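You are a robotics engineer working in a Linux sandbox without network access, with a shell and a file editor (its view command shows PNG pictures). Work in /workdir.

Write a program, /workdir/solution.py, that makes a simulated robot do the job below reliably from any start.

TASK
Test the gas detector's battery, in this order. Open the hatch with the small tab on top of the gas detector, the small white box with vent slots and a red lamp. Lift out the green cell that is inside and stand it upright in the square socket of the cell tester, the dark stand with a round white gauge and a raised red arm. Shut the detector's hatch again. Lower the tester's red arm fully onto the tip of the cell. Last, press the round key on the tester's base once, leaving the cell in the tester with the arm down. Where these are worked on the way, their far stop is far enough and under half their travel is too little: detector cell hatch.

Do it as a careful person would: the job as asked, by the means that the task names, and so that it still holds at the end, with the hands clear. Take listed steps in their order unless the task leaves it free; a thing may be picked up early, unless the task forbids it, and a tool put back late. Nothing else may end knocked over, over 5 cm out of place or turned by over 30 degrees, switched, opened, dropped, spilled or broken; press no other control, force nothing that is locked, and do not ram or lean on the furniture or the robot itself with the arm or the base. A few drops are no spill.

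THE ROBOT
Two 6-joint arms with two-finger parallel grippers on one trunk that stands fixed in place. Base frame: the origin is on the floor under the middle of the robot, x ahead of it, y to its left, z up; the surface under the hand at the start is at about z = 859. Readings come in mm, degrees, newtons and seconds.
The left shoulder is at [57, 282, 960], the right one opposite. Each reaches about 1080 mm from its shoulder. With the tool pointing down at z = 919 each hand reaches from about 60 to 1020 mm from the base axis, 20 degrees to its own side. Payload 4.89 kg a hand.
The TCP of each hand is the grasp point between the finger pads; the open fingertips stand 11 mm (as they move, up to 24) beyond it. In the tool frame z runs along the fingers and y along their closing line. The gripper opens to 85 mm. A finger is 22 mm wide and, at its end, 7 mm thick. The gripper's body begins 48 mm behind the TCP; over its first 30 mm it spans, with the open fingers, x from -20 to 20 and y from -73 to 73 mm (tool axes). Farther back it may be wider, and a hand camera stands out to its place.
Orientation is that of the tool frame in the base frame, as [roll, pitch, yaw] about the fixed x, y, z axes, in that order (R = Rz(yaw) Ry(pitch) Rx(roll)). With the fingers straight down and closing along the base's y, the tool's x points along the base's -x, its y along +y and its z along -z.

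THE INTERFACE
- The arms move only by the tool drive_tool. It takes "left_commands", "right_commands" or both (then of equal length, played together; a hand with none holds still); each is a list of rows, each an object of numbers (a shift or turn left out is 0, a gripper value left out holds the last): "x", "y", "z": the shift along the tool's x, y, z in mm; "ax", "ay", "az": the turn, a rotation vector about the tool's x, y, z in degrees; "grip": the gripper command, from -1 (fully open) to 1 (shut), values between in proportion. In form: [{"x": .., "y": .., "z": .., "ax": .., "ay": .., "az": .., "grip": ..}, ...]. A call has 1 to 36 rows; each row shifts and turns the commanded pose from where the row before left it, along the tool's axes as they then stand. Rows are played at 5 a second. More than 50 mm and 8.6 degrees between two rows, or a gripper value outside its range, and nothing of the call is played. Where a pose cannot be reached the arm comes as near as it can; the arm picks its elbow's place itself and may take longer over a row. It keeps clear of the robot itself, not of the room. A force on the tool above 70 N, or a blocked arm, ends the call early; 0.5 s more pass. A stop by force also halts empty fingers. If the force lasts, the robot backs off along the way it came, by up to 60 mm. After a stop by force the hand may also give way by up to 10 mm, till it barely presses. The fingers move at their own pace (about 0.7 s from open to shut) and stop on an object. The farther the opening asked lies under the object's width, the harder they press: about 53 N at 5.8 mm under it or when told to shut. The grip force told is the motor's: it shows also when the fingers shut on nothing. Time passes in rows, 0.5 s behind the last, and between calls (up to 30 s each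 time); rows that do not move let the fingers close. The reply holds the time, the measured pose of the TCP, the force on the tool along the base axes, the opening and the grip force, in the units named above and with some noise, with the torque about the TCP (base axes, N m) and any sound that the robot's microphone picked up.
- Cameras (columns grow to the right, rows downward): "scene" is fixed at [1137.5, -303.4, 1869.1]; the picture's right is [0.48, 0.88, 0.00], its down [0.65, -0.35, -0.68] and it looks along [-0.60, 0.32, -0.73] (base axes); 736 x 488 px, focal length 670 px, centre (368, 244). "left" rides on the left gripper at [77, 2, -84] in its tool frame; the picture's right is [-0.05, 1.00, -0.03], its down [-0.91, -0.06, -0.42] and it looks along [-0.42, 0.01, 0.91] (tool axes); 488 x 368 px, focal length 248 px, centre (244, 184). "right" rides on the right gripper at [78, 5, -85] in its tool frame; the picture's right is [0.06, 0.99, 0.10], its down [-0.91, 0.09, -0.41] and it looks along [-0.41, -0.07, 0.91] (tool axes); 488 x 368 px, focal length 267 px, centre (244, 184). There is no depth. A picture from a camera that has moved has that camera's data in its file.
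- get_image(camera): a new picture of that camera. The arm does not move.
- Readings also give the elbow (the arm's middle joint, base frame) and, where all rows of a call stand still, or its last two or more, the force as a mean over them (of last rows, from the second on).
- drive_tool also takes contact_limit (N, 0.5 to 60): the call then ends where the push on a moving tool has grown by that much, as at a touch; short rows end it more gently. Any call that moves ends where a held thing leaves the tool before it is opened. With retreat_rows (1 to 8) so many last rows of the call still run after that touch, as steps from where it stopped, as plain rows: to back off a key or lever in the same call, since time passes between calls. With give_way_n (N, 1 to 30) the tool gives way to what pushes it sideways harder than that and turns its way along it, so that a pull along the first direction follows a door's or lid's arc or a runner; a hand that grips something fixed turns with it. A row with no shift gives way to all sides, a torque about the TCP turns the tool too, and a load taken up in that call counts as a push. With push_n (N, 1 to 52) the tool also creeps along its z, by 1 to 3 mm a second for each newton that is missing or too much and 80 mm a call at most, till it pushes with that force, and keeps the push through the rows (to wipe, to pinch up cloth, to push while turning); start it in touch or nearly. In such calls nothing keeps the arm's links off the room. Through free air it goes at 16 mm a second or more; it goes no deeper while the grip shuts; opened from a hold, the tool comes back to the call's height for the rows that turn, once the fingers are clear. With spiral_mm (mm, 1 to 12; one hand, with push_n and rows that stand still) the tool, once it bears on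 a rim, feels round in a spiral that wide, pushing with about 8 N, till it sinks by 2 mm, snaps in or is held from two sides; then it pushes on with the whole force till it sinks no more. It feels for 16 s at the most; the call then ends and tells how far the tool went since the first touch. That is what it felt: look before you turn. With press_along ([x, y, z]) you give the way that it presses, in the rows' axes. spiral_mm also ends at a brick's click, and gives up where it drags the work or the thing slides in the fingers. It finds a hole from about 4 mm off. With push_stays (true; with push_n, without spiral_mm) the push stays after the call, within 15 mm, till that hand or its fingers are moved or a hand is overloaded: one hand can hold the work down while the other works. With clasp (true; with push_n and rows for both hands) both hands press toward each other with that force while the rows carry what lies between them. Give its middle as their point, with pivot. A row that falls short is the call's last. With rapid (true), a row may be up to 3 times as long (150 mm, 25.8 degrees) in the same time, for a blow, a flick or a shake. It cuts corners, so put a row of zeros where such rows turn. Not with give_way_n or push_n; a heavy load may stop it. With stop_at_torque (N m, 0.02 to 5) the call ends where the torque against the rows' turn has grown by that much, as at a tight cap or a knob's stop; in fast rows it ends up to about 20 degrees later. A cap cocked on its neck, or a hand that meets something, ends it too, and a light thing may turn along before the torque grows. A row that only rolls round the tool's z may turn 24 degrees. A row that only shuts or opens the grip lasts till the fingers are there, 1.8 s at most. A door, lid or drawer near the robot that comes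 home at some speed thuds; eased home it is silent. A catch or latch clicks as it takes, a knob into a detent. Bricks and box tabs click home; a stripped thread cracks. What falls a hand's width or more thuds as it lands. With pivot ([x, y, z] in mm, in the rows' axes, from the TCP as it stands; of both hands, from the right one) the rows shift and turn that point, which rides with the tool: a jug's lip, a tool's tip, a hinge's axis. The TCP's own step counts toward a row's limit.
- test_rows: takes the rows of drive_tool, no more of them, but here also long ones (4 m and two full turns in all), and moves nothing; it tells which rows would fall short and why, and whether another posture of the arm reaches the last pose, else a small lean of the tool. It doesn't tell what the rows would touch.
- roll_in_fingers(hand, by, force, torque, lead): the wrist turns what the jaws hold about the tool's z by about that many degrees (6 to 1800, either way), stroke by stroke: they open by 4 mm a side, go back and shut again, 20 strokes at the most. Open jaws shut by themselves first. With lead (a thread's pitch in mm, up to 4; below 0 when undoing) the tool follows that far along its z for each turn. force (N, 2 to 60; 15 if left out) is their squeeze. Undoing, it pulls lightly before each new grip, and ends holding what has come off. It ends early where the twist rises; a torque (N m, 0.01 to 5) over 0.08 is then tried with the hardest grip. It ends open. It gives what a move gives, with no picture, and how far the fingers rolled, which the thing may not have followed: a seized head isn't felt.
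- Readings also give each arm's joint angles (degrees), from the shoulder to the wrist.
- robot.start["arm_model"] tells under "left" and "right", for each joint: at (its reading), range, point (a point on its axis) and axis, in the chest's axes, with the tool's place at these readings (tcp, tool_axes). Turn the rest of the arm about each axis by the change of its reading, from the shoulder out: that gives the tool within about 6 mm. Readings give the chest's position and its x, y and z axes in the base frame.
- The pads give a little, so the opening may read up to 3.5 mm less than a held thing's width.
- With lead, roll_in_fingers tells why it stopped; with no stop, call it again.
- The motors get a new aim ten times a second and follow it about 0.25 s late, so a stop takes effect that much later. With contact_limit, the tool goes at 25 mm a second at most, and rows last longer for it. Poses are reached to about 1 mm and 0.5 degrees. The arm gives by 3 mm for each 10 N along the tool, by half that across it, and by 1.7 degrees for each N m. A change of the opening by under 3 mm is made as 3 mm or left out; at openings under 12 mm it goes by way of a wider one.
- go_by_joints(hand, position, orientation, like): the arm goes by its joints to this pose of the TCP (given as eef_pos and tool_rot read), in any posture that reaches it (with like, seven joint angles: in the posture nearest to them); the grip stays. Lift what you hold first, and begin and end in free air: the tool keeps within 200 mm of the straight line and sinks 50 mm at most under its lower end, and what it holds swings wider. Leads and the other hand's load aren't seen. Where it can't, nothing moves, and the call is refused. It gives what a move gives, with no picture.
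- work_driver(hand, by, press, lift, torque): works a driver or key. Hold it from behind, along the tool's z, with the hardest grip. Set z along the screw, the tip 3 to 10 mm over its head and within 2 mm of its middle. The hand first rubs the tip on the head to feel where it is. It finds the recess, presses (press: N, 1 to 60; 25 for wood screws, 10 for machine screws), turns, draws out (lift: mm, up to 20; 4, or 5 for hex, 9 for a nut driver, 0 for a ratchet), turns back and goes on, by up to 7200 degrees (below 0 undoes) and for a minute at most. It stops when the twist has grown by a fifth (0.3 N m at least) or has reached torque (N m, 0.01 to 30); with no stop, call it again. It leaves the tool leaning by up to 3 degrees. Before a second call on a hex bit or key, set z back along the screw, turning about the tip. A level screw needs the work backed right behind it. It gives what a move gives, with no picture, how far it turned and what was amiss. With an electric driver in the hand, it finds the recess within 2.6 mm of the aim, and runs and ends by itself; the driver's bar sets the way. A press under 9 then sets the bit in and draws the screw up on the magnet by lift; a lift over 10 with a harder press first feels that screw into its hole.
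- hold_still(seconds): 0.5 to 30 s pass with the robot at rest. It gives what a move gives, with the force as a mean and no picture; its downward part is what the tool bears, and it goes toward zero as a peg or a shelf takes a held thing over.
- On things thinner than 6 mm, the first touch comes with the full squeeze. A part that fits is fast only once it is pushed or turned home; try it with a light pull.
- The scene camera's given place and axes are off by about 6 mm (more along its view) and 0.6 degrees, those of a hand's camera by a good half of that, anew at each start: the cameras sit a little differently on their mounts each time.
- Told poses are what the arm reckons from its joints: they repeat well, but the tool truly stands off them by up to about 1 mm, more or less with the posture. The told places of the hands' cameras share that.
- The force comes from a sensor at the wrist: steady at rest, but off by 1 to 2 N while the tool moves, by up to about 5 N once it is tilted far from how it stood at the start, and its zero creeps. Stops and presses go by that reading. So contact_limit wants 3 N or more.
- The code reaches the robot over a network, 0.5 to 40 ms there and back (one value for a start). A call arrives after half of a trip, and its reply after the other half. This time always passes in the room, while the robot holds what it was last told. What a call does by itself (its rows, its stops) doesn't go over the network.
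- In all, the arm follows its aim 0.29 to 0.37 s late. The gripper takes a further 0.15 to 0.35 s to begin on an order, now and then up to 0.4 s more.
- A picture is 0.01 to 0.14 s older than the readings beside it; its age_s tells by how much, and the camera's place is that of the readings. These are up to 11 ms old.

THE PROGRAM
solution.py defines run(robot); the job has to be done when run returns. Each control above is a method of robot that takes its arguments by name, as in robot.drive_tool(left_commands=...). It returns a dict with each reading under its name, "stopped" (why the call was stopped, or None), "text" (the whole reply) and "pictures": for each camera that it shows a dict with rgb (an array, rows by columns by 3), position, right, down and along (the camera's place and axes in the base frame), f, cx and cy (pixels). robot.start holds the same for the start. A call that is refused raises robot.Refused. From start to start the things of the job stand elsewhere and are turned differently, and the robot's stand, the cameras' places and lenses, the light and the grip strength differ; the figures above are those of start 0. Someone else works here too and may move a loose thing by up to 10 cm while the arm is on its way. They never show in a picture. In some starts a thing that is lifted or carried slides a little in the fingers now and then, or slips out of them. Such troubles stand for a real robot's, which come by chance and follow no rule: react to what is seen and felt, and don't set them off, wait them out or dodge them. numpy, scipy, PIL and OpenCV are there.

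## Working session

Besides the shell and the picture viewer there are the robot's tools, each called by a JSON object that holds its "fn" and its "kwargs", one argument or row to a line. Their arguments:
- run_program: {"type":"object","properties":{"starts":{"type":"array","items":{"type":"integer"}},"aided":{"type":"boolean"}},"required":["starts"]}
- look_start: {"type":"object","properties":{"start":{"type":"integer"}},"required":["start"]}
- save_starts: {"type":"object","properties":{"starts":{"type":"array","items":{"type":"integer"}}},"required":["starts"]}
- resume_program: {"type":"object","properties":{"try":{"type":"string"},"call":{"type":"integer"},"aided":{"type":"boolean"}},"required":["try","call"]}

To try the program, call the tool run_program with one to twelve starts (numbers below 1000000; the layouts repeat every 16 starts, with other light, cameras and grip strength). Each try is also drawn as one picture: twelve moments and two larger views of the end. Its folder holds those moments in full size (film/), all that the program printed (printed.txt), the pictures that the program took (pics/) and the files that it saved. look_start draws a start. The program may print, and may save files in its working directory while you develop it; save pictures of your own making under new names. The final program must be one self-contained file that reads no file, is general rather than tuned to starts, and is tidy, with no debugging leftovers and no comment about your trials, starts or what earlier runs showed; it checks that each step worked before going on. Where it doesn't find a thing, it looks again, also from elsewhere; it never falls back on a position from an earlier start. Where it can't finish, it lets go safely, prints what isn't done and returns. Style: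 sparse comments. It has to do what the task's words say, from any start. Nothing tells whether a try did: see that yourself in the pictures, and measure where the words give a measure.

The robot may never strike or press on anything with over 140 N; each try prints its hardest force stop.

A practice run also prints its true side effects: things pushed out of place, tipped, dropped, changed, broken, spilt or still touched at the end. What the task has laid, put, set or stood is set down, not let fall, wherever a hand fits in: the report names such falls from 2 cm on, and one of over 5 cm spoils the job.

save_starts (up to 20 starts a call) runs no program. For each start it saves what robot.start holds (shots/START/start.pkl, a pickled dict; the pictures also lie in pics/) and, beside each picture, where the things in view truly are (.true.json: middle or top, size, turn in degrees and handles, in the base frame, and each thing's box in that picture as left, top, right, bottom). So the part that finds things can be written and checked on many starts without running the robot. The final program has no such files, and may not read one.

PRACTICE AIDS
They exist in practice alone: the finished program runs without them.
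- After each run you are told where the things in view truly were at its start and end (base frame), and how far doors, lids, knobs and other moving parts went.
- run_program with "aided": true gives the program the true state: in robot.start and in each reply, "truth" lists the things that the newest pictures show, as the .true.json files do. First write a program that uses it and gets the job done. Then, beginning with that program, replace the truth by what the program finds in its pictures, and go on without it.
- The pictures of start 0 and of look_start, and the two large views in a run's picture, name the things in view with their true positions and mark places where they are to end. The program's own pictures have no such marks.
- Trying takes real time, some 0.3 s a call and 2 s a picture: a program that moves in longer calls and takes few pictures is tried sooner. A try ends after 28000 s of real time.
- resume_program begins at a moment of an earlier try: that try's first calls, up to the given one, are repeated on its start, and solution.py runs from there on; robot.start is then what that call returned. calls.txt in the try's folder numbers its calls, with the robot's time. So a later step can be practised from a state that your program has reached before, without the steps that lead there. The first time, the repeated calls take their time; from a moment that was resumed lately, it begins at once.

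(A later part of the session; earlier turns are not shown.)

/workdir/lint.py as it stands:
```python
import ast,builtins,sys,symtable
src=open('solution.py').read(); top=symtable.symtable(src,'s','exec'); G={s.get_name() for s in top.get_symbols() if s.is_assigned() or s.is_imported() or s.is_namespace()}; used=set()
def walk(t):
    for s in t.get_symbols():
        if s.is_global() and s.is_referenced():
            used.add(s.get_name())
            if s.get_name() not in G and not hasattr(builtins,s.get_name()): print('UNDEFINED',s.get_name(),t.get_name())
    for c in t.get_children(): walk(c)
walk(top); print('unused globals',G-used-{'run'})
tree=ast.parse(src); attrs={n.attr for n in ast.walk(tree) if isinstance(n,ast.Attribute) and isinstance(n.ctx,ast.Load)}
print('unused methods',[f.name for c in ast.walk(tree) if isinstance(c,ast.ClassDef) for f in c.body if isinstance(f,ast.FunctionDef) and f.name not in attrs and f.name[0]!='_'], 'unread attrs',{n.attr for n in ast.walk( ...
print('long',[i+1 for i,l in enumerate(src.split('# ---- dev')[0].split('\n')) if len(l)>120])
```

```bash
cd /workdir && ls && cat build.sh && cat src/a_geom.py && cat src/c_robot.py
```

```text
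__pycache__
build.sh
dev
dv.py
ed.py
lg
lint.py
mont.py
pics
rect.py
rep.py
runs
shots
solution.py
src
start0
tt.py
#!/bin/sh
cd /workdir; cat src/[a-z]_*.py "$@" > solution.py; python -m py_compile solution.py; wc -l solution.py
python lint.py
"""Tests the gas detector's cell: the left hand steadies the detector, the right one looks and works."""
from collections import namedtuple
from itertools import combinations, product

import cv2
import numpy as np
from scipy.spatial.transform import Rotation

X, Y, UP = np.eye(3)


class Trouble(Exception):
    """A step could not be done."""


# ---------------------------------------------------------------- geometry

def unit(v):
    v = np.asarray(v, float)
    return v / np.maximum(np.linalg.norm(v, axis=-1, keepdims=True), 1e-9)


def spin(vector):
    return cv2.Rodrigues(np.radians(np.asarray(vector, float)))[0]


def turn(axis, degrees):
    return spin(unit(axis) * degrees)


def lean(side, degrees):
    """Tool axes with the fingers down, the camera toward `side` and the wrist tilted that way."""
    return turn(np.cross(UP, side), degrees) @ np.column_stack([side, np.cross(side, UP), -UP])


def grid(reach, step, rise=0):
    flat, high = (np.arange(-(span // step), span // step + 1) * step for span in (reach, rise))
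    return np.stack(np.meshgrid(flat, flat, high), -1).reshape(-1, 3).astype(float)


def distinct(rated, apart):
    """The vectors of (merit, vector) pairs, best first, without those close to a better one."""
    best = []
    for _, vector in sorted(rated, key=lambda pair: -pair[0]):
        if all(np.linalg.norm(vector - other) > apart for other in best):
            best.append(vector)
    return best


Part = namedtuple("Part", "centre axes half bevel round")


def box(x0, x1, y0, y1, z0, z1, bevel=0.0):
    low, high = np.array([x0, y0, z0], float), np.array([x1, y1, z1], float)
    return Part((low + high) / 2, np.eye(3), np.abs(high - low) / 2, bevel, False)


def rod(centre, axis, radius, length):
    side = unit(np.cross(axis, X if abs(axis[0]) < 0.8 else Y))
    axes = np.column_stack([side, np.cross(axis, side), axis])
    return Part(np.array(centre, float), axes, np.array([radius, radius, length / 2]), 0.0, True)


def moved(parts, origin, axes, scale=1.0):
    return [Part(origin + scale * axes @ p.centre, axes @ p.axes, scale * p.half, scale * p.bevel, p.round)
            for p in parts]


def hidden(points, eye, parts):
    """Which of the points lie behind one of the parts, seen from the eye."""
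    out = np.zeros(len(points), bool)
    for part in parts:
        half = np.maximum(part.half - 0.3 * part.bevel - 0.3, 0.05)
        start = (eye - part.centre) @ part.axes
        ray = (points - eye) @ part.axes + 1e-9
        a, b = (-half - start) / ray, (half - start) / ray
        near, far = np.minimum(a, b).max(1), np.maximum(a, b).min(1)
        if part.round:
            square = (ray[:, :2] ** 2).sum(1)
            middle = -ray[:, :2] @ start[:2] / square
            reach = np.sqrt(np.maximum(middle ** 2 - (start[:2] @ start[:2] - half[0] ** 2) / square, 0))
            near, far = np.maximum(near, middle - reach), np.minimum(far, middle + reach)
        out |= (near < far) & (near < 1) & (near > 0)
    return out


def outline(part, eye, spacing):
    """Points on a part's sharp edges and silhouettes, and their directions, in its own axes."""
    eye, half, bevel = (eye - part.centre) @ part.axes, part.half, part.bevel
    points, ways = [np.zeros((0, 3))], [np.zeros((0, 3))]

    def line(middle, way, reach):
        count = max(1, round(2 * reach / spacing))
        points.append(middle + np.outer((np.arange(count) + 0.5) / count * 2 - 1, way * reach))
        ways.append(np.tile(way, (count, 1)))

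    if part.round:
        angles = np.linspace(0, 2 * np.pi, max(8, round(2 * np.pi * half[0] / spacing)), endpoint=False)
        ring = np.column_stack([np.cos(angles), np.sin(angles), 0 * angles])
        for end in (1, -1)[:1 + (half[2] > 2)]:
            points.append(ring * half[0] + end * np.sign(eye[2]) * half[2] * UP)
            ways.append(np.cross(UP, ring))
        if half[2] > 2:
            angle = np.degrees(np.arccos(min(1, half[0] / np.hypot(*eye[:2]))))
            for sign in (1, -1):
                line(turn(UP, sign * angle) @ unit(eye * [1, 1, 0]) * half[0], UP, half[2])
    else:
        for i, j, k in ((0, 1, 2), (1, 2, 0), (2, 0, 1)):
            for signs in ((1, 1), (1, -1), (-1, 1), (-1, -1)):
                middle = np.zeros(3)
                middle[[j, k]] = signs * (half[[j, k]] - bevel)
                facing = (eye - middle)[[j, k]] * signs - bevel
                if facing.max() > 0 and (bevel == 0 or facing.min() < 0):
                    middle[[j, k]] += bevel * unit(np.abs(facing[::-1])) * signs
                    line(middle, np.eye(3)[i], half[i] - bevel)
    return np.concatenate(points), np.concatenate(ways)


def gap(points, parts):
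    """The least distance from the points to the parts, below zero inside one."""
    least = np.inf
    for part in parts:
        local = np.abs((points - part.centre) @ part.axes)
        if part.round:
            local[:, 0], local[:, 1] = np.hypot(local[:, 0], local[:, 1]), 0
        over = local - part.half + part.bevel
        distance = np.linalg.norm(np.maximum(over, 0), axis=1) + np.minimum(over.max(1), 0) - part.bevel
        least = min(least, distance.min())
    return least



# ---------------------------------------------------------------- the robot

OPEN, SHUT = 85, 0
ROW_KEYS = ("x", "y", "z", "ax", "ay", "az")


class Rig:
    """The robot with its two hands, its latest readings and the number of clicks heard."""

    def __init__(self, robot):
        self.robot, self.readings, self.clicks = robot, dict(robot.start), 0
        self.left, self.right = Hand(self, "left"), Hand(self, "right")

    def call(self, name, **arguments):
        try:
            reply = getattr(self.robot, name)(**arguments)
        except self.robot.Refused as refusal:
            raise Trouble(f"the robot refused a call ({refusal})")
        self.readings.update(reply)
        self.clicks += "click" in str(reply.get("heard"))
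        return reply

    def drive(self, rows, **options):
        """Plays each hand's rows; tells why they ended early, if they did."""
        reply = self.call("drive_tool", **{f"{hand.side}_commands": rows[hand] for hand in rows}, **options)
        short = next((key for key in reply if "out of reach" in key), None)
        for hand in (self.left, self.right):
            if reply["stopped"] or hand in rows and (short or "push_n" in options):
                hand.aim = hand.place, hand.axes
                continue
            for row in rows.get(hand, ()):
                (place, axes), step = hand.aim, [row.get(key, 0) for key in ROW_KEYS]
                hand.aim = place + axes @ step[:3], axes @ spin(step[3:])
        return reply["stopped"] or short


class Hand:
    """One arm. `aim` is its commanded pose, from which rows are reckoned; `place` and `axes` are measured."""

    def __init__(self, rig, side):
        self.rig, self.side = rig, side
        self.aim = self.place, self.axes

    def read(self, name):
        return np.array(self.rig.readings[f"{self.side}_{name}"], float)

    @property
    def place(self):
        return self.read("eef_pos")

    @property
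    def axes(self):
        return Rotation.from_euler("xyz", self.read("tool_rot"), degrees=True).as_matrix()

    @property
    def force(self):
        return self.read("ft_force")

    @property
    def width(self):
        return float(self.read("width"))

    def holds(self, width):
        return abs(self.width - width) < 4 and self.read("grasp_force") > 5

    def parts(self):
        return moved(gripper(self.width), self.place, self.axes)

    def row(self, shift, twist=np.zeros(3), axes=None):
        """A row for a shift and a twist that are given in the base's axes."""
        axes = self.aim[1] if axes is None else axes
        return dict(zip(ROW_KEYS, map(float, np.r_[shift @ axes, twist @ axes])))

    def rows(self, poses, step=45, swing=8):
        (place, axes), rows = self.aim, []
        for goal, goal_axes in poses:
            twist = np.degrees(Rotation.from_matrix(goal_axes @ axes.T).as_rotvec())
            count = int(max(np.linalg.norm(goal - place) / step, np.linalg.norm(twist) / swing) + 0.999)
            rows += [self.row((goal - place) / count, twist / count, spin(twist * i / count) @ axes)
                     for i in range(count)]
            place, axes = goal, goal_axes
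        return rows or [{}]

    def reaches(self, poses):
        rows = self.rows(poses, 400, 90)
        return "every row" in self.rig.call("test_rows", **{f"{self.side}_commands": rows})["text"]

    def drive(self, rows, opening=None, **options):
        if opening is not None:
            rows = [dict(row, grip=float(np.clip(1 - 2 * opening / OPEN, -1, 1))) for row in rows]
        for i in range(0, len(rows), 36):
            stopped = self.rig.drive({self: rows[i:i + 36]}, **options)
            if stopped:
                return stopped
        return None

    def follow(self, poses, step=45, opening=None, slack=7, **options):
        stopped = self.drive(self.rows(poses, step), opening, **options)
        if np.linalg.norm(self.place - poses[-1][0]) > slack:
            self.aim = self.place, self.axes
            raise Trouble(f"the {self.side} hand fell short of its goal ({stopped or 'held back'})")

    def move(self, place, axes=None, **options):
        self.follow([(place, self.aim[1] if axes is None else axes)], **options)

    def creep(self, place):
        """The last stretch to a place close to things: slow, and given up at a touch."""
        self.move(place, slack=3, contact_limit=5)

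    def touch(self, place):
        """Goes toward the place until something is felt."""
        self.move(place, slack=np.inf, contact_limit=4)

    def grip(self, opening):
        self.drive([{}, {}], opening)

    def lift(self, height):
        self.move(self.place + height * UP, step=25, slack=np.inf)

    def press(self, clicks, rest, step, depth):
        """Presses down until a further click has come and the thing bears; tells whether it came."""
        for _ in range(int(depth / step)):
            push = (self.force - rest)[2]
            if push > (6 if self.rig.clicks > clicks else 60) or self.drive([self.row(-step * UP)]):
                break
        return self.rig.clicks > clicks
```

```bash
cd /workdir && cat src/d_job.py
```

```text
# ---------------------------------------------------------------- the job

SURVEY = [(420, -200), (480, 60), (620, -120), (620, 140), (320, 100), (330, -330), (600, -380)]
PARKED = (400, 480)
RIGHT_BASE = np.array([60, -420, 0])


class Job:
    def __init__(self, robot):
        self.rig, self.bench = Rig(robot), Bench()
        self.left, self.right = self.rig.left, self.rig.right
        self.tester, self.detector = self.bench.tester, self.bench.detector
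        self.survey_height = (self.left.place[2] + self.right.place[2]) / 2 + 30
        self.left_hold = self.held = None
        self.clearest, self.drawn = {}, np.zeros(3)
        first = self.snap()
        self.far = [first]
        self.lens, self.gaze = (first.eye - self.right.place) @ first.tool, first.axes[:, 2] @ first.tool

    @property
    def scale(self):
        return self.tester.scale

    # -- getting about and looking

    def route(self, place, axes):
        """The right hand's way to a pose over the tops of the things, or None if it is out of reach."""
        def over(point, inward):
            rise = max(self.bench.level[0] + 140 * self.scale + 32 - point[2], 0)
            return point + rise * UP + inward * rise * unit((RIGHT_BASE - point) * (1, 1, 0))

        start, start_axes = self.right.aim
        for inward in (0, 0.7):
            poses = [(over(start, inward), start_axes), (over(place, inward), axes), (place, axes)]
            if self.right.reaches(poses):
                return poses
        return None

    def travel(self, place, axes, opening=None, poses=None):
        poses = poses or self.route(place, axes)
        if not poses:
            raise Trouble("the place is out of the right hand's reach")
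        self.right.follow(poses, opening=opening)
        if opening is not None and abs(self.right.width - opening) > 3:
            self.right.grip(opening)

    def snap(self, camera="right"):
        picture = self.rig.call("get_image", camera=camera)["pictures"][camera]
        blind = self.left.parts() + self.right.parts()
        return View(picture, blind, self.right.axes, self.bench.mount) if camera == "right" else View(picture, blind)

    def look(self, target, side, stands, distance=230):
        """Pictures of a point from each (bearing from `side`, tilt), leaning as far as the reach needs."""
        views = []
        for bearing, tilt in stands:
            for extra in range(0, 41, 8):
                axes = turn(np.cross(UP, RIGHT_BASE - target), extra) @ lean(turn(UP, bearing) @ side, tilt)
                place = target - axes @ (self.lens + distance * self.gaze)
                poses = self.route(place, axes)
                if poses:
                    self.travel(place, axes, OPEN if self.held is None else None, poses)
                    views.append(self.snap())
                    break
        return views

    def survey(self, spot):
        self.right.move(np.append(spot, self.survey_height), lean(-X, 0), slack=np.inf)
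        self.far = self.far[-2:] + [self.snap()]

    def find_tester(self):
        bench, tester = self.bench, self.tester
        others = [self.snap("left"), self.snap("scene")]
        self.left.move(np.append(PARKED, self.survey_height), lean(-X, 0), slack=100)
        self.survey(SURVEY[0])
        for spot in SURVEY[1:]:
            self.survey(spot)
            for place in red_places(others + self.far)[:3]:
                bench.reset(place[2] - 92)
                if bench.search(tester, self.far, place, 70, level=True) > 0.32:
                    near = self.look(tester.at((-10, -10, 60)), -tester.axes[:, 1], ((-40, -15), (0, 12), (60, 0)))
                    tester.nudge(near, grid(30, 5, 30), (-6, 0, 6), 5)
                    bench.fit([tester], near, (12, 10, 8, 8, 6, 5, 4, 3, 2), mount=True, level=True)
                    self.clearest[tester] = bench.follow(tester, near)
                    if self.clearest[tester] > 0.42:
                        return near
        raise Trouble("the cell tester was not found")

    def find_things(self):
        bench, tester, detector = self.bench, self.tester, self.detector
        near, close = self.find_tester(), []
        for spot in SURVEY[2:]:
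            detector.pose[3] = 0
            if bench.search(detector, self.far + near + close, tester.pose, 400) > 0.25:
                close = self.look(detector.at((0, 0, 65)), -tester.axes[:, 1], ((0, 12), (45, -10), (90, 12)))
                bench.search(detector, close, detector.pose.copy(), 90)
                self.clearest[detector] = bench.follow(detector, close)
                if self.clearest[detector] > 0.4:
                    bench.fit([tester, detector], near + close, (5, 4, 3, 3, 2, 2, 1.5, 1.5), mount=True, level=True)
                    return
            self.survey(spot)
        raise Trouble("the gas detector was not found")

    def track(self, thing):
        """Looks at a thing anew, and seeks it if it has been moved."""
        for distance in (230, 260, 300, 230):
            if thing is self.detector:
                views = self.look(thing.at((15, 0, 65)), thing.axes[:, 0], ((-50, 0), (0, 12)), distance)
            else:
                target = thing.at((-10, -10 if self.held is None else 40, 60))
                views = self.look(target, -thing.axes[:, 1], ((45, 0), (0, 10)), distance)
            before = thing.pose.copy()
            if self.bench.follow(thing, views) > 0.68 * self.clearest[thing]:
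                return views
            thing.pose[:] = before
            if self.bench.search(thing, views, before, 150) < 0.5 * self.clearest[thing]:
                thing.pose[:] = before
        raise Trouble(f"the {thing.name} is no longer to be seen")

    def glance(self, thing):
        """Makes sure from where the hand is that the thing has stayed in its place."""
        view, shifts = self.snap(), grid(16, 2)
        merits = thing.match([view], 2, shifts)
        if merits.max() < 0.5 * self.clearest[thing] or np.linalg.norm(shifts[merits.argmax()]) > 3:
            raise Trouble(f"the {thing.name} has been moved")
        return view

    def achieve(self, attempt, done, tries):
        """Repeats the attempt until `done`, which looks, says that it has worked."""
        trouble = Trouble("it did not stay as it should")
        for _ in range(tries):
            try:
                attempt()
            except Trouble as mishap:
                trouble = mishap
                print(f"Looking again: {mishap}.")
                self.withdraw()
            if done():
                return
        raise trouble

    def withdraw(self):
        if self.held is None and 4 < self.right.width < 26:
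            self.right.grip(self.right.width + 14)
        self.right.lift(45)

    # -- the detector

    def steady(self, place):
        self.left_hold = place
        self.left.creep(place)
        self.left.grip(SHUT)
        if not self.left.holds(50 * self.scale):
            raise Trouble("the left hand did not get hold of the detector")

    def hold_rear(self):
        if self.left_hold is None:
            axes, place = lean(-self.detector.axes[:, 0], 45), self.detector.at((-42, 0, 45))
            self.left.follow([(place - 110 * axes[:, 2] + 30 * UP, axes), (place - 65 * axes[:, 2], axes)], opening=74)
            self.steady(place)

    def let_go(self, park=True):
        """The left hand sets the detector down, opens and goes clear."""
        left = self.left
        if self.left_hold is not None:
            if left.place[2] > self.left_hold[2] + 2 and left.width < 60:
                left.touch(np.append(left.aim[0][:2], self.left_hold[2]))
            left.grip(OPEN)
            self.left_hold = None
            left.move(left.place - 75 * left.axes[:, 2], slack=np.inf)
        if park:
            height = max(self.bench.level[0] + 200, left.place[2])
            left.follow([(np.append(spot, height), left.axes) for spot in (left.place[:2], PARKED)], slack=np.inf)

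    def slide_detector(self, shift):
        self.hold_rear()
        self.left.move(self.left.aim[0] + shift, step=8)
        self.drawn += shift

    def way_into_reach(self):
        """How far the detector has to be drawn toward the robot for the right hand to work its tab."""
        detector = self.detector
        way = unit(np.cross(UP, self.tester.at((0, 0, 0)) - detector.at((0, 0, 0))))
        way *= -np.sign(way[0])
        for shift in np.outer((0, 40, 70, 100), way):
            if self.right.reaches([(detector.at((70, 0, 175)) + shift, lean(detector.axes[:, 0], 12))]):
                break
        return shift

    def unlatch(self):
        """Pulls the tab out of its catch while the left hand straddles the detector and holds it down."""
        left, right, detector = self.left, self.right, self.detector
        ahead, across, _ = detector.axes.T
        axes = lean(ahead, 13)
        tab = detector.at((55, 0, 78), detector.angle) + 1.5 * ahead - 8 * UP - axes @ (-11, 0, 24)
        straddle = detector.at((12, 0, 91)) - 20 * ahead - 36 * UP
        self.travel(tab + 70 * UP + 45 * ahead, axes, OPEN)
        left.move(straddle + 110 * UP, lean(-ahead, 5))
        self.glance(detector)
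        left.move(straddle + 60 * UP, opening=70)
        self.steady(straddle)
        right.move(tab + 25 * UP + 10 * ahead, opening=36)
        right.creep(tab)
        self.pull_tab(across)
        right.grip(36)
        right.follow([(right.place + 14 * (ahead + UP), axes), (tab + 70 * UP + 45 * ahead, axes)])
        self.let_go(park=False)

    def pull_tab(self, across):
        left, right = self.left, self.right
        left_rest, rest, left_start, start = left.force, right.force, left.place, right.place
        right.grip(SHUT)
        twist = 0
        for _ in range(24):
            pull, push = (rest - right.force)[2], (left.force - left_rest)[2]
            free = (right.place - start)[2] > 13 + 0.3 * max(pull, 0)
            if free or right.width < 14 or (left_start - left.place)[2] > 6:
                break
            # The left hand answers the pull and its moment, so that the detector stays flat on the bench.
            sink = np.clip((min(61, 1.15 * pull + 4) - push) / 2.8, -12, 3)
            nod = 0.085 * (pull + 3) - twist
            stopped = self.rig.drive({left: [left.row(-sink * UP, nod * across)], right: [right.row(2 * UP)]})
            twist = 0 if stopped else twist + nod
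        self.rig.drive({hand: hand.rows([(hand.place, hand.axes)])[:1] for hand in (left, right)})

    def swing(self, goal):
        """Pinches the tab lightly and leads it round the hinge."""
        right, detector = self.right, self.detector
        (ahead, across, _), angle = detector.axes.T, detector.angle

        def leaning(degrees):
            return lean(ahead, 12 + 0.22 * degrees)

        def outward(degrees):
            return 20 * unit(turn(-across, degrees) @ ahead - leaning(degrees)[:, 2])

        axes, corner = leaning(angle), 1 if angle + goal < 124 else -1
        slant = np.radians(np.clip(78 - 45 * corner - 1.22 * angle, -45, 45))
        place = detector.at((57, 0, 80 - 4 * np.tan(slant)), angle) - axes @ (-11 * corner, 0, 24)
        self.travel(place - 45 * axes[:, 2], axes, 36)
        right.move(place + outward(angle))
        right.creep(place)
        right.grip(20 * self.scale - 3)
        if not right.holds(20 * self.scale):
            raise Trouble("the fingers missed the hatch's tab")
        offset = (place - detector.at((61, 0, 80), angle)) @ axes
        right.follow([(detector.at((61, 0, 80), a) + leaning(a) @ offset, leaning(a))
                      for a in np.linspace(angle, goal, 12)[1:]])
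        right.grip(36)
        right.move(right.place + outward(goal))

    def hatch_angle(self):
        self.track(self.detector)
        return self.detector.angle

    def take_hold(self):
        """Leaves the detector within reach, its hatch out of the catch and its rear in the left hand."""
        try:
            if self.left_hold is not None:
                self.let_go()
            shift = np.zeros(3) if self.drawn.any() else self.way_into_reach()
            if shift.any():
                self.slide_detector(shift)
                self.let_go()
                self.track(self.detector)
            if self.detector.angle < 5:
                self.unlatch()
            self.hold_rear()
        except Trouble:
            self.withdraw()
            self.let_go()
            raise

    def open_hatch(self):
        def attempt():
            if self.left_hold is None or self.detector.angle < 5:
                self.take_hold()
            else:
                self.swing(64 if self.detector.angle < 50 else 131)

        self.achieve(attempt, lambda: self.hatch_angle() > 120, 7)

    def press_hatch(self):
        axes = lean(self.detector.axes[:, 0], 12)
        shut, ajar = (self.detector.at((60, 0, 84), a) - axes @ (11, 0, 24) for a in (0, self.detector.angle))
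        self.travel(shut + 50 * UP, axes, SHUT)
        self.right.move(ajar + 5 * UP)
        clicks, rest = self.rig.clicks, self.right.force
        self.right.touch(shut - 3 * UP)
        self.latched = self.right.press(clicks, rest, 2, 40)
        self.right.lift(60)

    def shut_hatch(self):
        def attempt():
            if self.detector.angle > 14:
                self.swing(60 if self.detector.angle > 80 else 6)
            else:
                self.press_hatch()

        self.latched = False
        self.hold_rear()
        self.track(self.detector)
        self.achieve(attempt, lambda: self.hatch_angle() < 3.5 and self.latched, 6)
        if self.drawn.any():
            self.slide_detector(-self.drawn)
        self.let_go()

    # -- the cell

    def cell_stands_at(self, foot, views):
        middle = foot + 30 * self.scale * UP
        return max(view.area(is_green, middle, 11) for view in views) > 10

    def take_cell(self):
        right, ahead = self.right, self.detector.axes[:, 0]
        axes, foot = lean(ahead, 22), self.detector.at(CELL_SEAT)
        place = self.detector.at((30, 0, 56)) + 7.5 * UP - 24 * axes[:, 2]
        self.travel(place - 85 * axes[:, 2], axes, 26)
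        right.move(place - 30 * axes[:, 2])
        right.creep(place)
        right.grip(SHUT)
        if not right.holds(CELL_WIDTH * self.scale):
            raise Trouble("the fingers missed the cell")
        self.held = (foot - right.place) @ right.axes * [1, 0, 1]
        right.move(right.place + 34 * UP, step=6)
        right.move(place + 90 * UP + 30 * ahead, step=20)

    def insert_cell(self):
        right = self.right
        axes = lean(-self.tester.axes[:, 1], 22)
        seated = self.tester.at(SOCKET) - axes @ self.held
        self.travel(seated + 90 * UP, axes)
        self.glance(self.tester)
        right.move(seated + 40 * UP)
        self.snap()
        right.touch(seated - 3 * UP)
        if right.place[2] - seated[2] > 12:
            right.drive([{}] * 3, push_n=6, spiral_mm=6, press_along=[float(v) for v in -UP @ right.axes])
        if right.place[2] - seated[2] > 12:
            raise Trouble("the cell did not go into the socket")
        right.grip(CELL_WIDTH * self.scale + 5)
        self.held = None
        right.move(seated + 110 * UP)

    def move_cell(self):
        def attempt():
            if self.held is None:
                self.take_cell()
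            self.insert_cell()

        self.achieve(attempt, lambda: self.cell_stands_at(self.tester.at(SOCKET), self.track(self.tester)), 2)

    # -- the tester

    def sweep_arm(self):
        right, tester = self.right, self.tester
        axes = lean(-tester.axes[:, 1], 15)
        arc = [tester.at(ARM_HINGE + (48, 0, 2), a) - 7 * tester.axes[:, 0] - 24 * axes[:, 2]
               for a in np.linspace(max(tester.angle, 10) + 17, 8, 20)]
        self.travel(arc[0] + 50 * UP, axes, SHUT)
        self.glance(tester)
        right.creep(arc[0])
        clicks, rest = self.rig.clicks, right.force
        right.follow([(place, axes) for place in arc[1:]])
        self.latched = right.press(clicks, rest, 2, 36)
        right.lift(70)

    def lower_arm(self):
        def down():
            self.track(self.tester)
            return self.tester.angle < 6 and self.latched

        self.latched = False
        self.achieve(self.sweep_arm, down, 3)

    def press_key(self):
        right, tester = self.right, self.tester
        axes = lean(unit(tester.axes @ (1, -1, 0)), 28)
        place = tester.at(KEY) - axes @ (9, 0, 24)
        self.travel(place + 90 * UP, axes, SHUT)
        self.glance(tester)
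        right.move(place + 10 * UP)
        clicks, rest = self.rig.clicks, right.force
        right.move(place + 2 * UP)
        pressed = right.press(clicks, rest, 1.5, 24)
        right.lift(120)
        if not pressed:
            raise Trouble("no click came from the key")


def run(robot):
    job = Job(robot)
    steps = [("finding the things", job.find_things), ("opening the hatch", job.open_hatch),
             ("standing the cell in the tester", job.move_cell), ("shutting the hatch", job.shut_hatch),
             ("lowering the red arm", job.lower_arm), ("pressing the key", job.press_key)]
    for i, (_, step) in enumerate(steps):
        try:
            step()
        except Trouble as trouble:
            print(f"Stopped, as {trouble}. Not done: {', '.join(name for name, _ in steps[i:])}.")
            job.withdraw()
            job.let_go()
            return
    print("The cell has been tested.")
```

```bash
cd /workdir && cat src/b_sight.py
```

```text
# ---------------------------------------------------------------- shapes

HATCH_HINGE, CELL_SEAT = np.array([12, 0, 84.0]), np.array([30, 0, 30.0])
ARM_HINGE, SOCKET, KEY = np.array([-50, -26, 66.4]), np.array([-19, -26, 14.0]), np.array([31, -26, 20.5])
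CELL_LENGTH, CELL_WIDTH = 50.5, 14.2

DETECTOR = [box(-54.4, 54.9, -24.8, 24.8, 1, 30, 4.3), box(-54.4, 55.4, -25.1, 25.1, 28, 56.6),
            box(-54.6, 13.3, -25.1, 25.1, 53.8, 84.6, 6), rod((-22, 0, 86), UP, 12.5, 3),
            rod((0, -25.3, 41.2), Y, 4.8, 1)]
HATCH = [box(13, 55, -25, 25, 56.3, 84), box(55, 65, -10, 10, 78, 82)]
TESTER = [box(-55.3, 55.6, -47.2, 46.9, 0.5, 14.4, 3.7), box(-38.2, 50.6, 2.7, 46.7, 14, 94.6, 7.6),
          box(-35.7, -2, -42.8, -8.8, 14, 39), box(-27, -11, -34, -18, 38.9, 39.1),
          box(-52.7, -46.4, -33, -18, 14, 67.4), rod((31, -26, 19), UP, 11, 3), rod((6, -3.1, 58), Y, 28, 2)]
ARM = [box(-52.4, 3.1, -33.3, -17.3, 65, 67), rod((-19, -25.5, 64.4), UP, 7.4, 1)]


def fingertip(width):
    """How far the fingertips stand beyond the TCP at this opening."""
    return np.sqrt(57.5 ** 2 - (width / 2 - 5.6) ** 2) - 33


def gripper(width):
    half, tip = width / 2, fingertip(width)
    parts = [box(-20, 20, -40, 40, -80, -48), rod((0, 0, -180), UP, 42, 220), box(62, 120, -25, 25, -135, -75)]
    for side in (1, -1):
        parts += [box(-14, 14, side * (half - 1), side * (half + 8), tip - 38, tip),
                  box(-15, 15, side * (half - 2), side * (half + 16), tip - 52, tip - 30),
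                  box(-20, 20, side * (half / 2 + 4), side * (half + 32), tip - 95, tip - 48)]
    return parts


# ---------------------------------------------------------------- pictures

class View:
    """A picture. `blind` are the parts that block it, `mount` is the camera's error in the `tool` axes."""

    def __init__(self, picture, blind, tool=np.eye(3), mount=np.zeros(6)):
        self.rgb = cv2.GaussianBlur(np.asarray(picture["rgb"], np.float32), (0, 0), 0.6)
        self.told_eye = np.array(picture["position"], float)
        self.told_axes = np.column_stack([picture["right"], picture["down"], picture["along"]])
        self.focal, self.middle = picture["f"], np.array([picture["cx"], picture["cy"]]) - 0.5
        self.size = np.array(self.rgb.shape[1::-1])
        self.blind, self.tool, self.mount, self.maps = blind, tool, mount, {}

    @property
    def eye(self):
        return self.told_eye + self.tool @ self.mount[:3]

    @property
    def axes(self):
        return spin(self.tool @ self.mount[3:]) @ self.told_axes

    def project(self, points):
        local = (points - self.eye) @ self.axes
        return self.middle + self.focal * local[..., :2] / np.maximum(local[..., 2:], 1e-3)

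    def ray(self, pixels):
        return unit(np.insert((pixels - self.middle) / self.focal, 2, 1, -1) @ self.axes.T)

    def unblocked(self):
        pixels = np.stack(np.meshgrid(*(np.arange(1.5, count, 4) for count in self.size)), -1)
        free = ~hidden(self.eye + 2000 * self.ray(pixels.reshape(-1, 2)), self.eye, self.blind)
        return cv2.resize(free.reshape(pixels.shape[:2]).astype(np.uint8), self.rgb.shape[1::-1]) > 0

    def holds(self, pixels):
        return ((pixels > 3) & (pixels < self.size - 4)).all(-1)

    def shows(self, points, parts=()):
        return self.holds(self.project(points)) & ~hidden(points, self.eye, [*self.blind, *parts])

    def index(self, pixels):
        pixels = np.clip(pixels + 0.5, 0, self.size - 1).astype(int)
        return pixels[..., 1], pixels[..., 0]

    def edges(self, parts, spacing):
        """The visible edge points of the parts, their normals in the picture and the part each lies on."""
        eye = self.eye
        lines = [outline(part, eye, spacing) for part in parts]
        points = np.concatenate([part.centre + line[0] @ part.axes.T for part, line in zip(parts, lines)])
        ways = np.concatenate([line[1] @ part.axes.T for part, line in zip(parts, lines)])
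        owners = np.repeat(np.arange(len(parts)), [len(line[0]) for line in lines])
        keep = self.shows(points, parts) & (np.abs((unit(points - eye) * ways).sum(1)) < 0.94)
        normals = unit(self.project(points + ways) - self.project(points))[:, ::-1] * [1, -1]
        return points[keep], normals[keep], owners[keep]

    def edge_strength(self, pixels, normals, slack):
        """From 0 to 1: is there an edge with this normal within about `slack` pixels?"""
        if slack not in self.maps:
            image = cv2.GaussianBlur(np.sqrt(self.rgb + 20), (0, 0), 0.5)
            dx, dy = (cv2.Sobel(image, -1, *order) / 8 for order in ((1, 0), (0, 1)))
            a, b = (dx * dx - dy * dy).sum(2), 2 * (dx * dy).sum(2)
            power, angle = np.hypot(a, b), np.arctan2(b, a) / 2
            layers = []
            for k in range(12):
                layer = (power / (power + 0.1) * np.cos(angle - k * np.pi / 12) ** 12).astype(np.float32)
                layer = cv2.GaussianBlur(cv2.dilate(layer, np.ones((2 * slack - 1,) * 2)), (0, 0), 0.5 * slack)
                layers.append(layer - cv2.blur(layer, (12 * slack + 1,) * 2) / 2)
            self.maps[slack] = np.stack(layers, -1)
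        layer = np.rint(np.arctan2(normals[:, 1], normals[:, 0]) * 12 / np.pi).astype(int) % 12
        return self.maps[slack][(*self.index(pixels), layer)] * self.holds(pixels)

    def nearest_edge(self, pixels, normals, radius):
        """The distance along each normal to the likeliest edge, and how clear that edge is."""
        steps = np.arange(-radius - 1, radius + 1.1, 0.5)
        across = pixels[:, None] + steps[:, None] * normals[:, None]
        along = normals[:, None, ::-1] * [1, -1]
        profile = np.mean([cv2.remap(self.rgb, (across + shift * along).astype(np.float32), None, cv2.INTER_CUBIC,
                                     borderMode=cv2.BORDER_REPLICATE) for shift in (-1.5, 0, 1.5)], 0)
        slope = np.linalg.norm(profile[:, 2:] - profile[:, :-2], axis=2)
        a, b, c, steps = slope[:, :-2], slope[:, 1:-1], slope[:, 2:], steps[2:-2]
        merit = ((b >= a) & (b > c)) * b / (b + 25) * np.exp(-(steps / radius) ** 2)
        best = np.arange(len(pixels)), merit.argmax(1)
        a, b, c = a[best], b[best], c[best]
        offsets = steps[best[1]] + np.clip(0.25 * (a - c) / np.minimum(a - 2 * b + c, -1e-6), -0.3, 0.3)
        return offsets, b * b / (b * b + 225) * (merit[best] > 0)

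    def area(self, colour, point, radius):
        """How many square millimetres of a colour are seen within `radius` of the point."""
        per_mm = self.focal / max((point - self.eye) @ self.axes[:, 2], 30)
        pixels = np.argwhere(colour(self.rgb))[:, ::-1]
        return (np.linalg.norm(pixels - self.project(point), axis=1) < radius * per_mm).sum() / per_mm ** 2

    def blobs(self, colour, bridge):
        """The pixels of the largest patches of a colour; gaps up to `bridge` radians are closed."""
        kernel = np.ones((int(bridge * self.focal) | 1,) * 2)
        mask = cv2.morphologyEx(colour(self.rgb).astype(np.uint8), cv2.MORPH_CLOSE, kernel)
        count, labels, stats, _ = cv2.connectedComponentsWithStats(mask)
        order = sorted(range(1, count), key=lambda i: -stats[i, 4])[:12]
        return [np.argwhere(labels == i)[:, ::-1] for i in order if stats[i, 4] >= 10]


def is_red(rgb):
    red, green, blue = np.moveaxis(rgb, -1, 0)
    return (red > 1.7 * green + 12) & (red > 1.5 * blue) & (green - blue < 0.2 * (red - blue))


def is_green(rgb):
    red, green, blue = np.moveaxis(rgb, -1, 0)
    return (green > 1.25 * red + 6) & (green > 1.15 * blue + 4)


def darkness(rgb):
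    return 255 - rgb.max(-1)


def whiteness(rgb):
    return 2 * rgb.min(-1) - rgb.max(-1)


# ---------------------------------------------------------------- things

class Thing:
    """A body with a hinged flap. `pose` is x, y, yaw and the flap's angle; `bench` is height and scale."""

    def __init__(self, name, body, flap, hinge, tone, spots, bench, pose):
        self.name, self.body, self.flap, self.hinge = name, body, flap, hinge
        self.tone, self.spots, self.bench, self.pose = tone, np.array(spots, float), bench, pose

    @property
    def scale(self):
        return self.bench[1]

    @property
    def angle(self):
        return self.pose[3]

    @property
    def axes(self):
        return turn(UP, self.pose[2])

    def at(self, local, angle=0):
        """Where a point of the body is, or one of the flap when that stands at `angle`."""
        local = self.hinge + (np.asarray(local) - self.hinge) @ turn(-Y, angle).T
        return np.append(self.pose[:2], self.bench[0]) + self.scale * local @ self.axes.T

    def parts(self):
        return (moved(self.body, self.at((0, 0, 0)), self.axes, self.scale)
                + moved(self.flap, self.at((0, 0, 0), self.angle), self.axes @ turn(-Y, self.angle), self.scale))

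    def match(self, views, slack=2, shifts=np.zeros((1, 3)), spacing=4):
        """How well the thing's edges, under each of the shifts, agree with the pictures."""
        parts, total, count = self.parts(), np.zeros(len(shifts)), 100 / spacing
        for view in views:
            points, normals, _ = view.edges(parts, spacing)
            total += view.edge_strength(view.project(points + shifts[:, None]), normals, slack).sum(1)
            count += len(points)
        return total / count

    def guesses(self, views, middle, reach):
        """The likeliest poses within `reach` of `middle`: first by tone against the surroundings, then by edges."""
        masks, near, tiles = [(self.tone(view.rgb), view.unblocked()) for view in views], grid(30, 5), []
        ring = [turn(UP, a) @ (90, 0, 40) for a in range(0, 360, 30)]

        def mean_tone(spots):
            total = seen = 0
            for view, (tone, unblocked) in zip(views, masks):
                pixels = view.project(self.at(spots) + near[:, None])
                index = view.index(pixels)
                shown = view.holds(pixels) & unblocked[index]
                total, seen = total + (shown * tone[index]).mean(1), seen + shown.mean(1)
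            return total / (seen + 0.01), np.minimum(seen, 1)

        def contrast(spots):
            inside, seen = mean_tone(spots)
            return (inside - around) * seen

        for self.pose[:2] in grid(reach + 32, 65)[:, :2] + middle[:2]:
            around, _ = mean_tone(ring)
            if contrast([(0, 0, 14), (0, 0, 30)]).max() > 15:
                for self.pose[2] in range(0, 360, 8):
                    tiles.append((contrast(self.spots), self.pose.copy()))
        poses = []
        for stands_out, self.pose[:] in sorted(tiles, key=lambda tile: -tile[0].max())[:max(reach, 150)]:
            merit = self.match(views, 3, near, 12) * np.clip(stands_out / 40, 0, 1)
            poses.append((merit.max(), self.pose + np.append(near[merit.argmax()], 0)))
        return distinct(poses, 14)[:6]

    def nudge(self, views, shifts, turns, slack):
        """Takes the best of the poses close to the present one."""
        yaw, merits = self.pose[2], []
        for self.pose[2] in yaw + np.array(turns):
            merits.append(self.match(views, slack, shifts, 8))
        best_turn, best_shift = np.unravel_index(np.argmax(merits), np.shape(merits))
        self.pose[2] = yaw + turns[best_turn]
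        self.pose[:2] += shifts[best_shift, :2]
        self.bench[0] += shifts[best_shift, 2]

    def scan_flap(self, views):
        merits = {}
        for self.pose[3] in range(0, 133, 3):
            merits[self.angle] = self.match(views, shifts=grid(1, 1)).max()
        self.pose[3] = max(merits, key=merits.get)
        self.merits = merits


class Bench:
    """What is known of the camera's mount, the bench and the two things on it."""

    def __init__(self):
        self.state = np.zeros(16)
        self.mount, self.level = self.state[:6], self.state[6:8]
        self.tester = Thing("cell tester", TESTER, ARM, ARM_HINGE, darkness,
                            [(x, y, 14) for x in (-48, 48) for y in (-40, 40)]
                            + [(x, y, 92) for x in (-28, 40) for y in (15, 35)] + [(-19, -36, 30), (10, -40, 14)],
                            self.level, self.state[8:12])
        self.detector = Thing("gas detector", DETECTOR, HATCH, HATCH_HINGE, whiteness,
                              [(x, y, z) for x in (-46, 0, 46) for y in (-17, 17) for z in (10, 76)],
                              self.level, self.state[12:])

    def reset(self, height):
        self.state[:] = 0
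        self.level[:], self.tester.pose[3] = (height, 1), 116

    def fit(self, things, views, radii, mount=False, level=False):
        """Pulls the things' edges onto those in the pictures."""
        spread = np.r_[np.multiply(mount, [4, 4, 4, 0.4, 0.4, 0.4]), np.multiply(level, [20, 0.06]), [20] * 8]
        before = self.state.copy()
        before[:6] = 0
        for radius in radii:
            rows, misses = [np.eye(16)], [(before - self.state) / np.where(spread, spread, np.inf)]
            for thing, view in product(things, views):
                points, normals, owners = view.edges(thing.parts(), 3)
                if len(points) == 0:
                    continue
                offsets, clear = view.nearest_edge(view.project(points), normals, radius)
                weights = np.sqrt(clear / (1 + (3.5 * offsets / radius) ** 2)) / max(radius, 2)
                local = (points - view.eye) @ view.axes
                slope = np.column_stack([normals, -(normals * local[:, :2]).sum(1) / local[:, 2]])
                slope = (slope * view.focal / local[:, 2:]) @ view.axes.T
                foot, first = thing.at((0, 0, 0)), 8 if thing is self.tester else 12

                def about(centre):
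                    return np.radians(np.cross(points - centre, slope))

                change = np.zeros((len(points), 16))
                change[:, :3], change[:, 3:6] = -slope @ view.tool, -about(view.eye) @ view.tool
                change[:, 6], change[:, 7] = slope[:, 2], (slope * (points - foot)).sum(1) / thing.scale
                change[:, first:first + 2], change[:, first + 2] = slope[:, :2], about(foot)[:, 2]
                change[:, first + 3] = about(thing.at(thing.hinge)) @ -thing.axes[:, 1] * (owners >= len(thing.body))
                rows.append(change * spread * weights[:, None])
                misses.append(offsets * weights)
            self.state += spread * np.linalg.lstsq(np.concatenate(rows), np.concatenate(misses), rcond=None)[0]

    def follow(self, thing, views):
        """Updates a thing that may have shifted a little and whose flap may have turned; tells the match."""
        thing.nudge(views, grid(12, 2), (-6, -3, 0, 3, 6), 2)
        thing.scan_flap(views)
        self.fit([thing], views, (5, 4, 3))
        thing.scan_flap(views)
        self.fit([thing], views, (3, 2, 2, 1.5))
        return thing.match(views)[0]

    def search(self, thing, views, middle, reach, level=False):
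        """Finds the thing within `reach` of `middle`, turned any way; tells how well it matches."""
        start, results = self.state.copy(), []
        for pose in thing.guesses(views, middle, reach):
            self.state[:], thing.pose[:] = start, pose
            self.fit([thing], views, (6, 5, 4, 3, 3, 2), level=level)
            results.append((thing.match(views)[0], self.state.copy()))
        merit, self.state[:] = max(results, key=lambda result: result[0], default=(0, start))
        self.results = results
        return merit


def red_places(views):
    """Places where the rays to red patches meet, those seen by the most views first."""
    Ray = namedtuple("Ray", "view way size")
    rays = [Ray(view, view.ray((blob.min(0) + blob.max(0)) / 2), np.sqrt(len(blob)) / view.focal)
            for view in views for blob in view.blobs(is_red, 0.05)]
    places = []
    for one, other in combinations(rays, 2):
        if one.view is other.view or abs(one.way @ other.way) > 0.98:
            continue
        place = meeting([one, other])
        hits = [ray for ray in rays if np.linalg.norm(np.cross(place - ray.view.eye, ray.way)) < 16
                and 4 < (place - ray.view.eye) @ ray.way * ray.size < 45]
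        count = len({ray.view for ray in hits})
        if count > 1:
            places.append((count + sum(ray.size for ray in hits), meeting(hits)))
    return distinct(places, 25)


def meeting(rays):
    flat = [np.eye(3) - np.outer(ray.way, ray.way) for ray in rays]
    return np.linalg.lstsq(sum(flat), sum(f @ ray.view.eye for f, ray in zip(flat, rays)), rcond=None)[0]
```

```bash
cd /workdir && cat dev/wrap.py && cat lg rep.py dv.py ed.py && ls runs | tail -20 && python rep.py 024
```

```text
# ---- dev logging
import pickle, time, sys, traceback
_run = run
def run(robot):
    np.set_printoptions(precision=1, suppress=True, linewidth=200)
    data, log, J, T = [], [], [], {}
    def where():
        return "/".join(f.name for f in traceback.extract_stack() if f.name in vars(Job) and f.name not in ("snap", "achieve", "__init__"))
    call0, snap0, init0 = Rig.call, Job.snap, Job.__init__
    def call(self, name, **kw):
        r = call0(self, name, **kw)
        for t in r.get("truth") or []: T[t["name"]] = t
        if name == "drive_tool":
            o = {k: v for k, v in kw.items() if "commands" not in k}
            log.append("%.1f %s %s %s | %s %s" % (r["clock"], where(), o or "", " ; ".join("%s p%s F%s w%s g%s" % (s[0].upper(), r[s + "_eef_pos"], r[s + "_ft_force"], r[s + "_width"], r[s + "_grasp_force"]) for s in ("left", "right") if s + "_commands" in kw), r.get("heard", ""), "TOUCH" if "as was asked" in str(r["stopped"]) else (r["stopped"] or "")[:130]))
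            if any("out of reach" in k for k in r): log.append("   OUT OF REACH")
        elif name == "test_rows" and "every row" not in r["text"]: log.append("   test: " + r["text"][:160].replace("\n", " "))
        return r
    def snap(self, camera="right"):
        v = snap0(self, camera)
        data.append(dict(tag=where(), cam=camera, pic=self.rig.readings["pictures"][camera], p=self.right.place, R=self.right.axes, width=self.right.width, truth=dict(T), state=self.bench.state.copy(), held=self.held, hands={h.side: (h.place, h.axes, h.width) for h in (self.left, self.right)}))
        log.append("   pic %d %s" % (len(data) - 1, where()))
        return v
    def init(self, robot):
        J.append(self); init0(self, robot)
    drive0 = Rig.drive
    def drive(self, rows, **kw):
        r = drive0(self, rows, **kw)
        log[-1] += " E" + " ".join("%s%.1f" % (h.place - h.aim[0], np.degrees(Rotation.from_matrix(h.axes @ h.aim[1].T).magnitude())) for h in rows)
        return r
    Rig.drive = drive
    saved = [(Rig, "drive", drive0), (Rig, "call", call0), (Job, "snap", snap0), (Job, "__init__", init0)]
    def spy(cls, name):
        f = getattr(cls, name); saved.append((cls, name, f))
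        def g(self, *a, **k):
            t = time.process_time(); r = f(self, *a, **k)
            log.append("   %s %s -> %s state %s (%.1fs)" % (name, getattr(a[0], "name", "") if a else "", np.round(r, 2) if isinstance(r, float) else r, J[0].bench.state * np.r_[[1] * 7, 100, [1] * 8], time.process_time() - t))
            return r
        setattr(cls, name, g)
    Rig.call, Job.snap, Job.__init__ = call, snap, init
    for c, n in ((Bench, "search"), (Bench, "follow"), (View, "area")) + tuple(globals().get("SPY", ())): spy(c, n)
    try:
        _run(robot)
    finally:
        for c, n, f in saved: setattr(c, n, f)
        pickle.dump(data, open("data.pkl", "wb")); open("log.txt", "w").write("\n".join(log) + "\n")
#!/bin/sh
cut -c1-260 /workdir/runs/$1/log.txt | sed 's/state.*(/(/; s/stopped in row.*as was asked.*/TOUCH/; s/\/attempt//; s/.contact_limit.: /cl/; s/\([0-9]\), /\1 /g'
import sys,glob,re,pickle,numpy as np
np.set_printoptions(precision=1,suppress=True,linewidth=220)
for d in sorted(glob.glob(f'runs/{sys.argv[1]}*')):
    L=open(d+'/log.txt').read().split('\n'); D=pickle.load(open(d+'/data.pkl','rb'))
    def Fs(key,side='R'): return np.array([eval(m.group(1)) for l in L if re.search(key,l) for m in [re.search(side+r' p\[.*?\] F(\[.*?\])',l)] if m] or [[0,0,0]])
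    g=max([float(m) for l in L for m in re.findall(r' g([\d.]+)',l)])
    fol=[float(m.group(1)) for l in L for m in [re.search(r'follow .* -> ([-\d.]+)',l)] if m]; se=[m.group(1) for l in L for m in [re.search(r'search .* -> ([-\d.]+)',l)] if m]
    o=f"{d[5:]} g{g:.0f} pull{-Fs('pull_tab')[:,2].min():.0f} N{Fs('pull_tab','L')[:,2].max():.0f} shut{Fs('press_hatch')[:,2].max():.0f} arm{Fs('sweep_arm')[:,2].max():.0f} key{Fs('press_key')[:,2].max():.0f} holds{sum('steady {' in l for l in L)} sw{sum('swing {' in l for l in L)} ins{sum('insert_cell {' in l for l in L)} search{','.join(se)} fol{min(fol or [0])}"
    if 'gas detector' in D[-1]['truth']:
        last={}
        for i,x in enumerate(D):
            T=x['truth']
            for n,v,tol in (('tes','cell tester',1.2),('det','gas detector',3.5),('arm','tester contact arm',1.5)):
                if v in T:
                    c=np.array([T[v]['now']] if n=='arm' else T[v]['centre']+[T[v]['yaw']])
                    if n in last and np.linalg.norm(c-last[n])>tol and c[0]>1: o+=f" |{n}@{i}:{x['tag'][:12]}{c-last[n]}"
                    last[n]=c
        rel=[((x['R'].T@(x['truth']['rechargeable cell']['centre']-x['p'])).round().astype(int).tolist(),x['truth']['rechargeable cell']['tilt']) for x in D if x['held'] is not None]; o+=f' {rel[-1:]}'
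    print(o)
import pickle,sys,cv2
from rect import sheet
out,cols,sc=sys.argv[1],int(sys.argv[2]),float(sys.argv[3]); ims=[]
for a in sys.argv[4:]:
    r,idx=a.split(':'); D=pickle.load(open(f'runs/{r}/data.pkl','rb'))
    for i in idx.split(','):
        d=D[int(i)] if i.lstrip('-').isdigit() else [x for x in D if x['tag']==i][0]
        im=cv2.resize(d['pic']['rgb'],None,fx=sc,fy=sc,interpolation=cv2.INTER_CUBIC); cv2.putText(im,f"{r} {i} {d['tag']}",(3,12),0,.45,(255,0,255)); ims.append(im)
sheet(ims,cols,out)
class F:
    def __init__(s,n): s.n='/workdir/src/'+n; s.t=open(s.n).read()
    def rep(s,a,b,n=1):
        assert s.t.count(a)==n,(s.t.count(a),a); s.t=s.t.replace(a,b); s.save(); return s
    def span(s,a,b,new):
        i=s.t.index(a); j=s.t.index(b,i+1) if b else len(s.t); s.t=s.t[:i]+new+s.t[j:]; s.save(); return s
    def save(s): open(s.n,'w').write(s.t)
020_start98
021_start128
021_start135
022_start128
022_start135
023_start129
023_start130
023_start131
023_start132
023_start133
023_start134
023_start135
023_start136
023_start137
023_start140
023_start141
023_start143
024_start135
024_start143
024_start15
024_start135 g97 pull32 N42 shut7 arm8 key7 holds3 sw4 ins1 search0.56,0.52,0.59,0.53 fol0.24 |det@11:open_hatch/t[-40.  -2.   0.   1.] |det@16:open_hatch/h[-1. -4.  0.  0.] |det@34:lower_arm/sw[41. -1.  0.  0.] [([1, 0, 30], 0)]
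024_start143 g50 pull9 N17 shut9 arm25 key9 holds2 sw4 ins1 search0.59,0.52,0.56 fol0.51 |arm@20:move_cell/tr[5.6] [([2, -1, 31], 0)]
024_start15 g43 pull46 N60 shut52 arm8 key8 holds6 sw3 ins1 search0.61,0.54,0.61 fol0.54 |det@18:open_hatch/h[-3. -7.  0. -2.] |arm@24:move_cell/tr[6.6] [([2, -1, 30], 1)]
```

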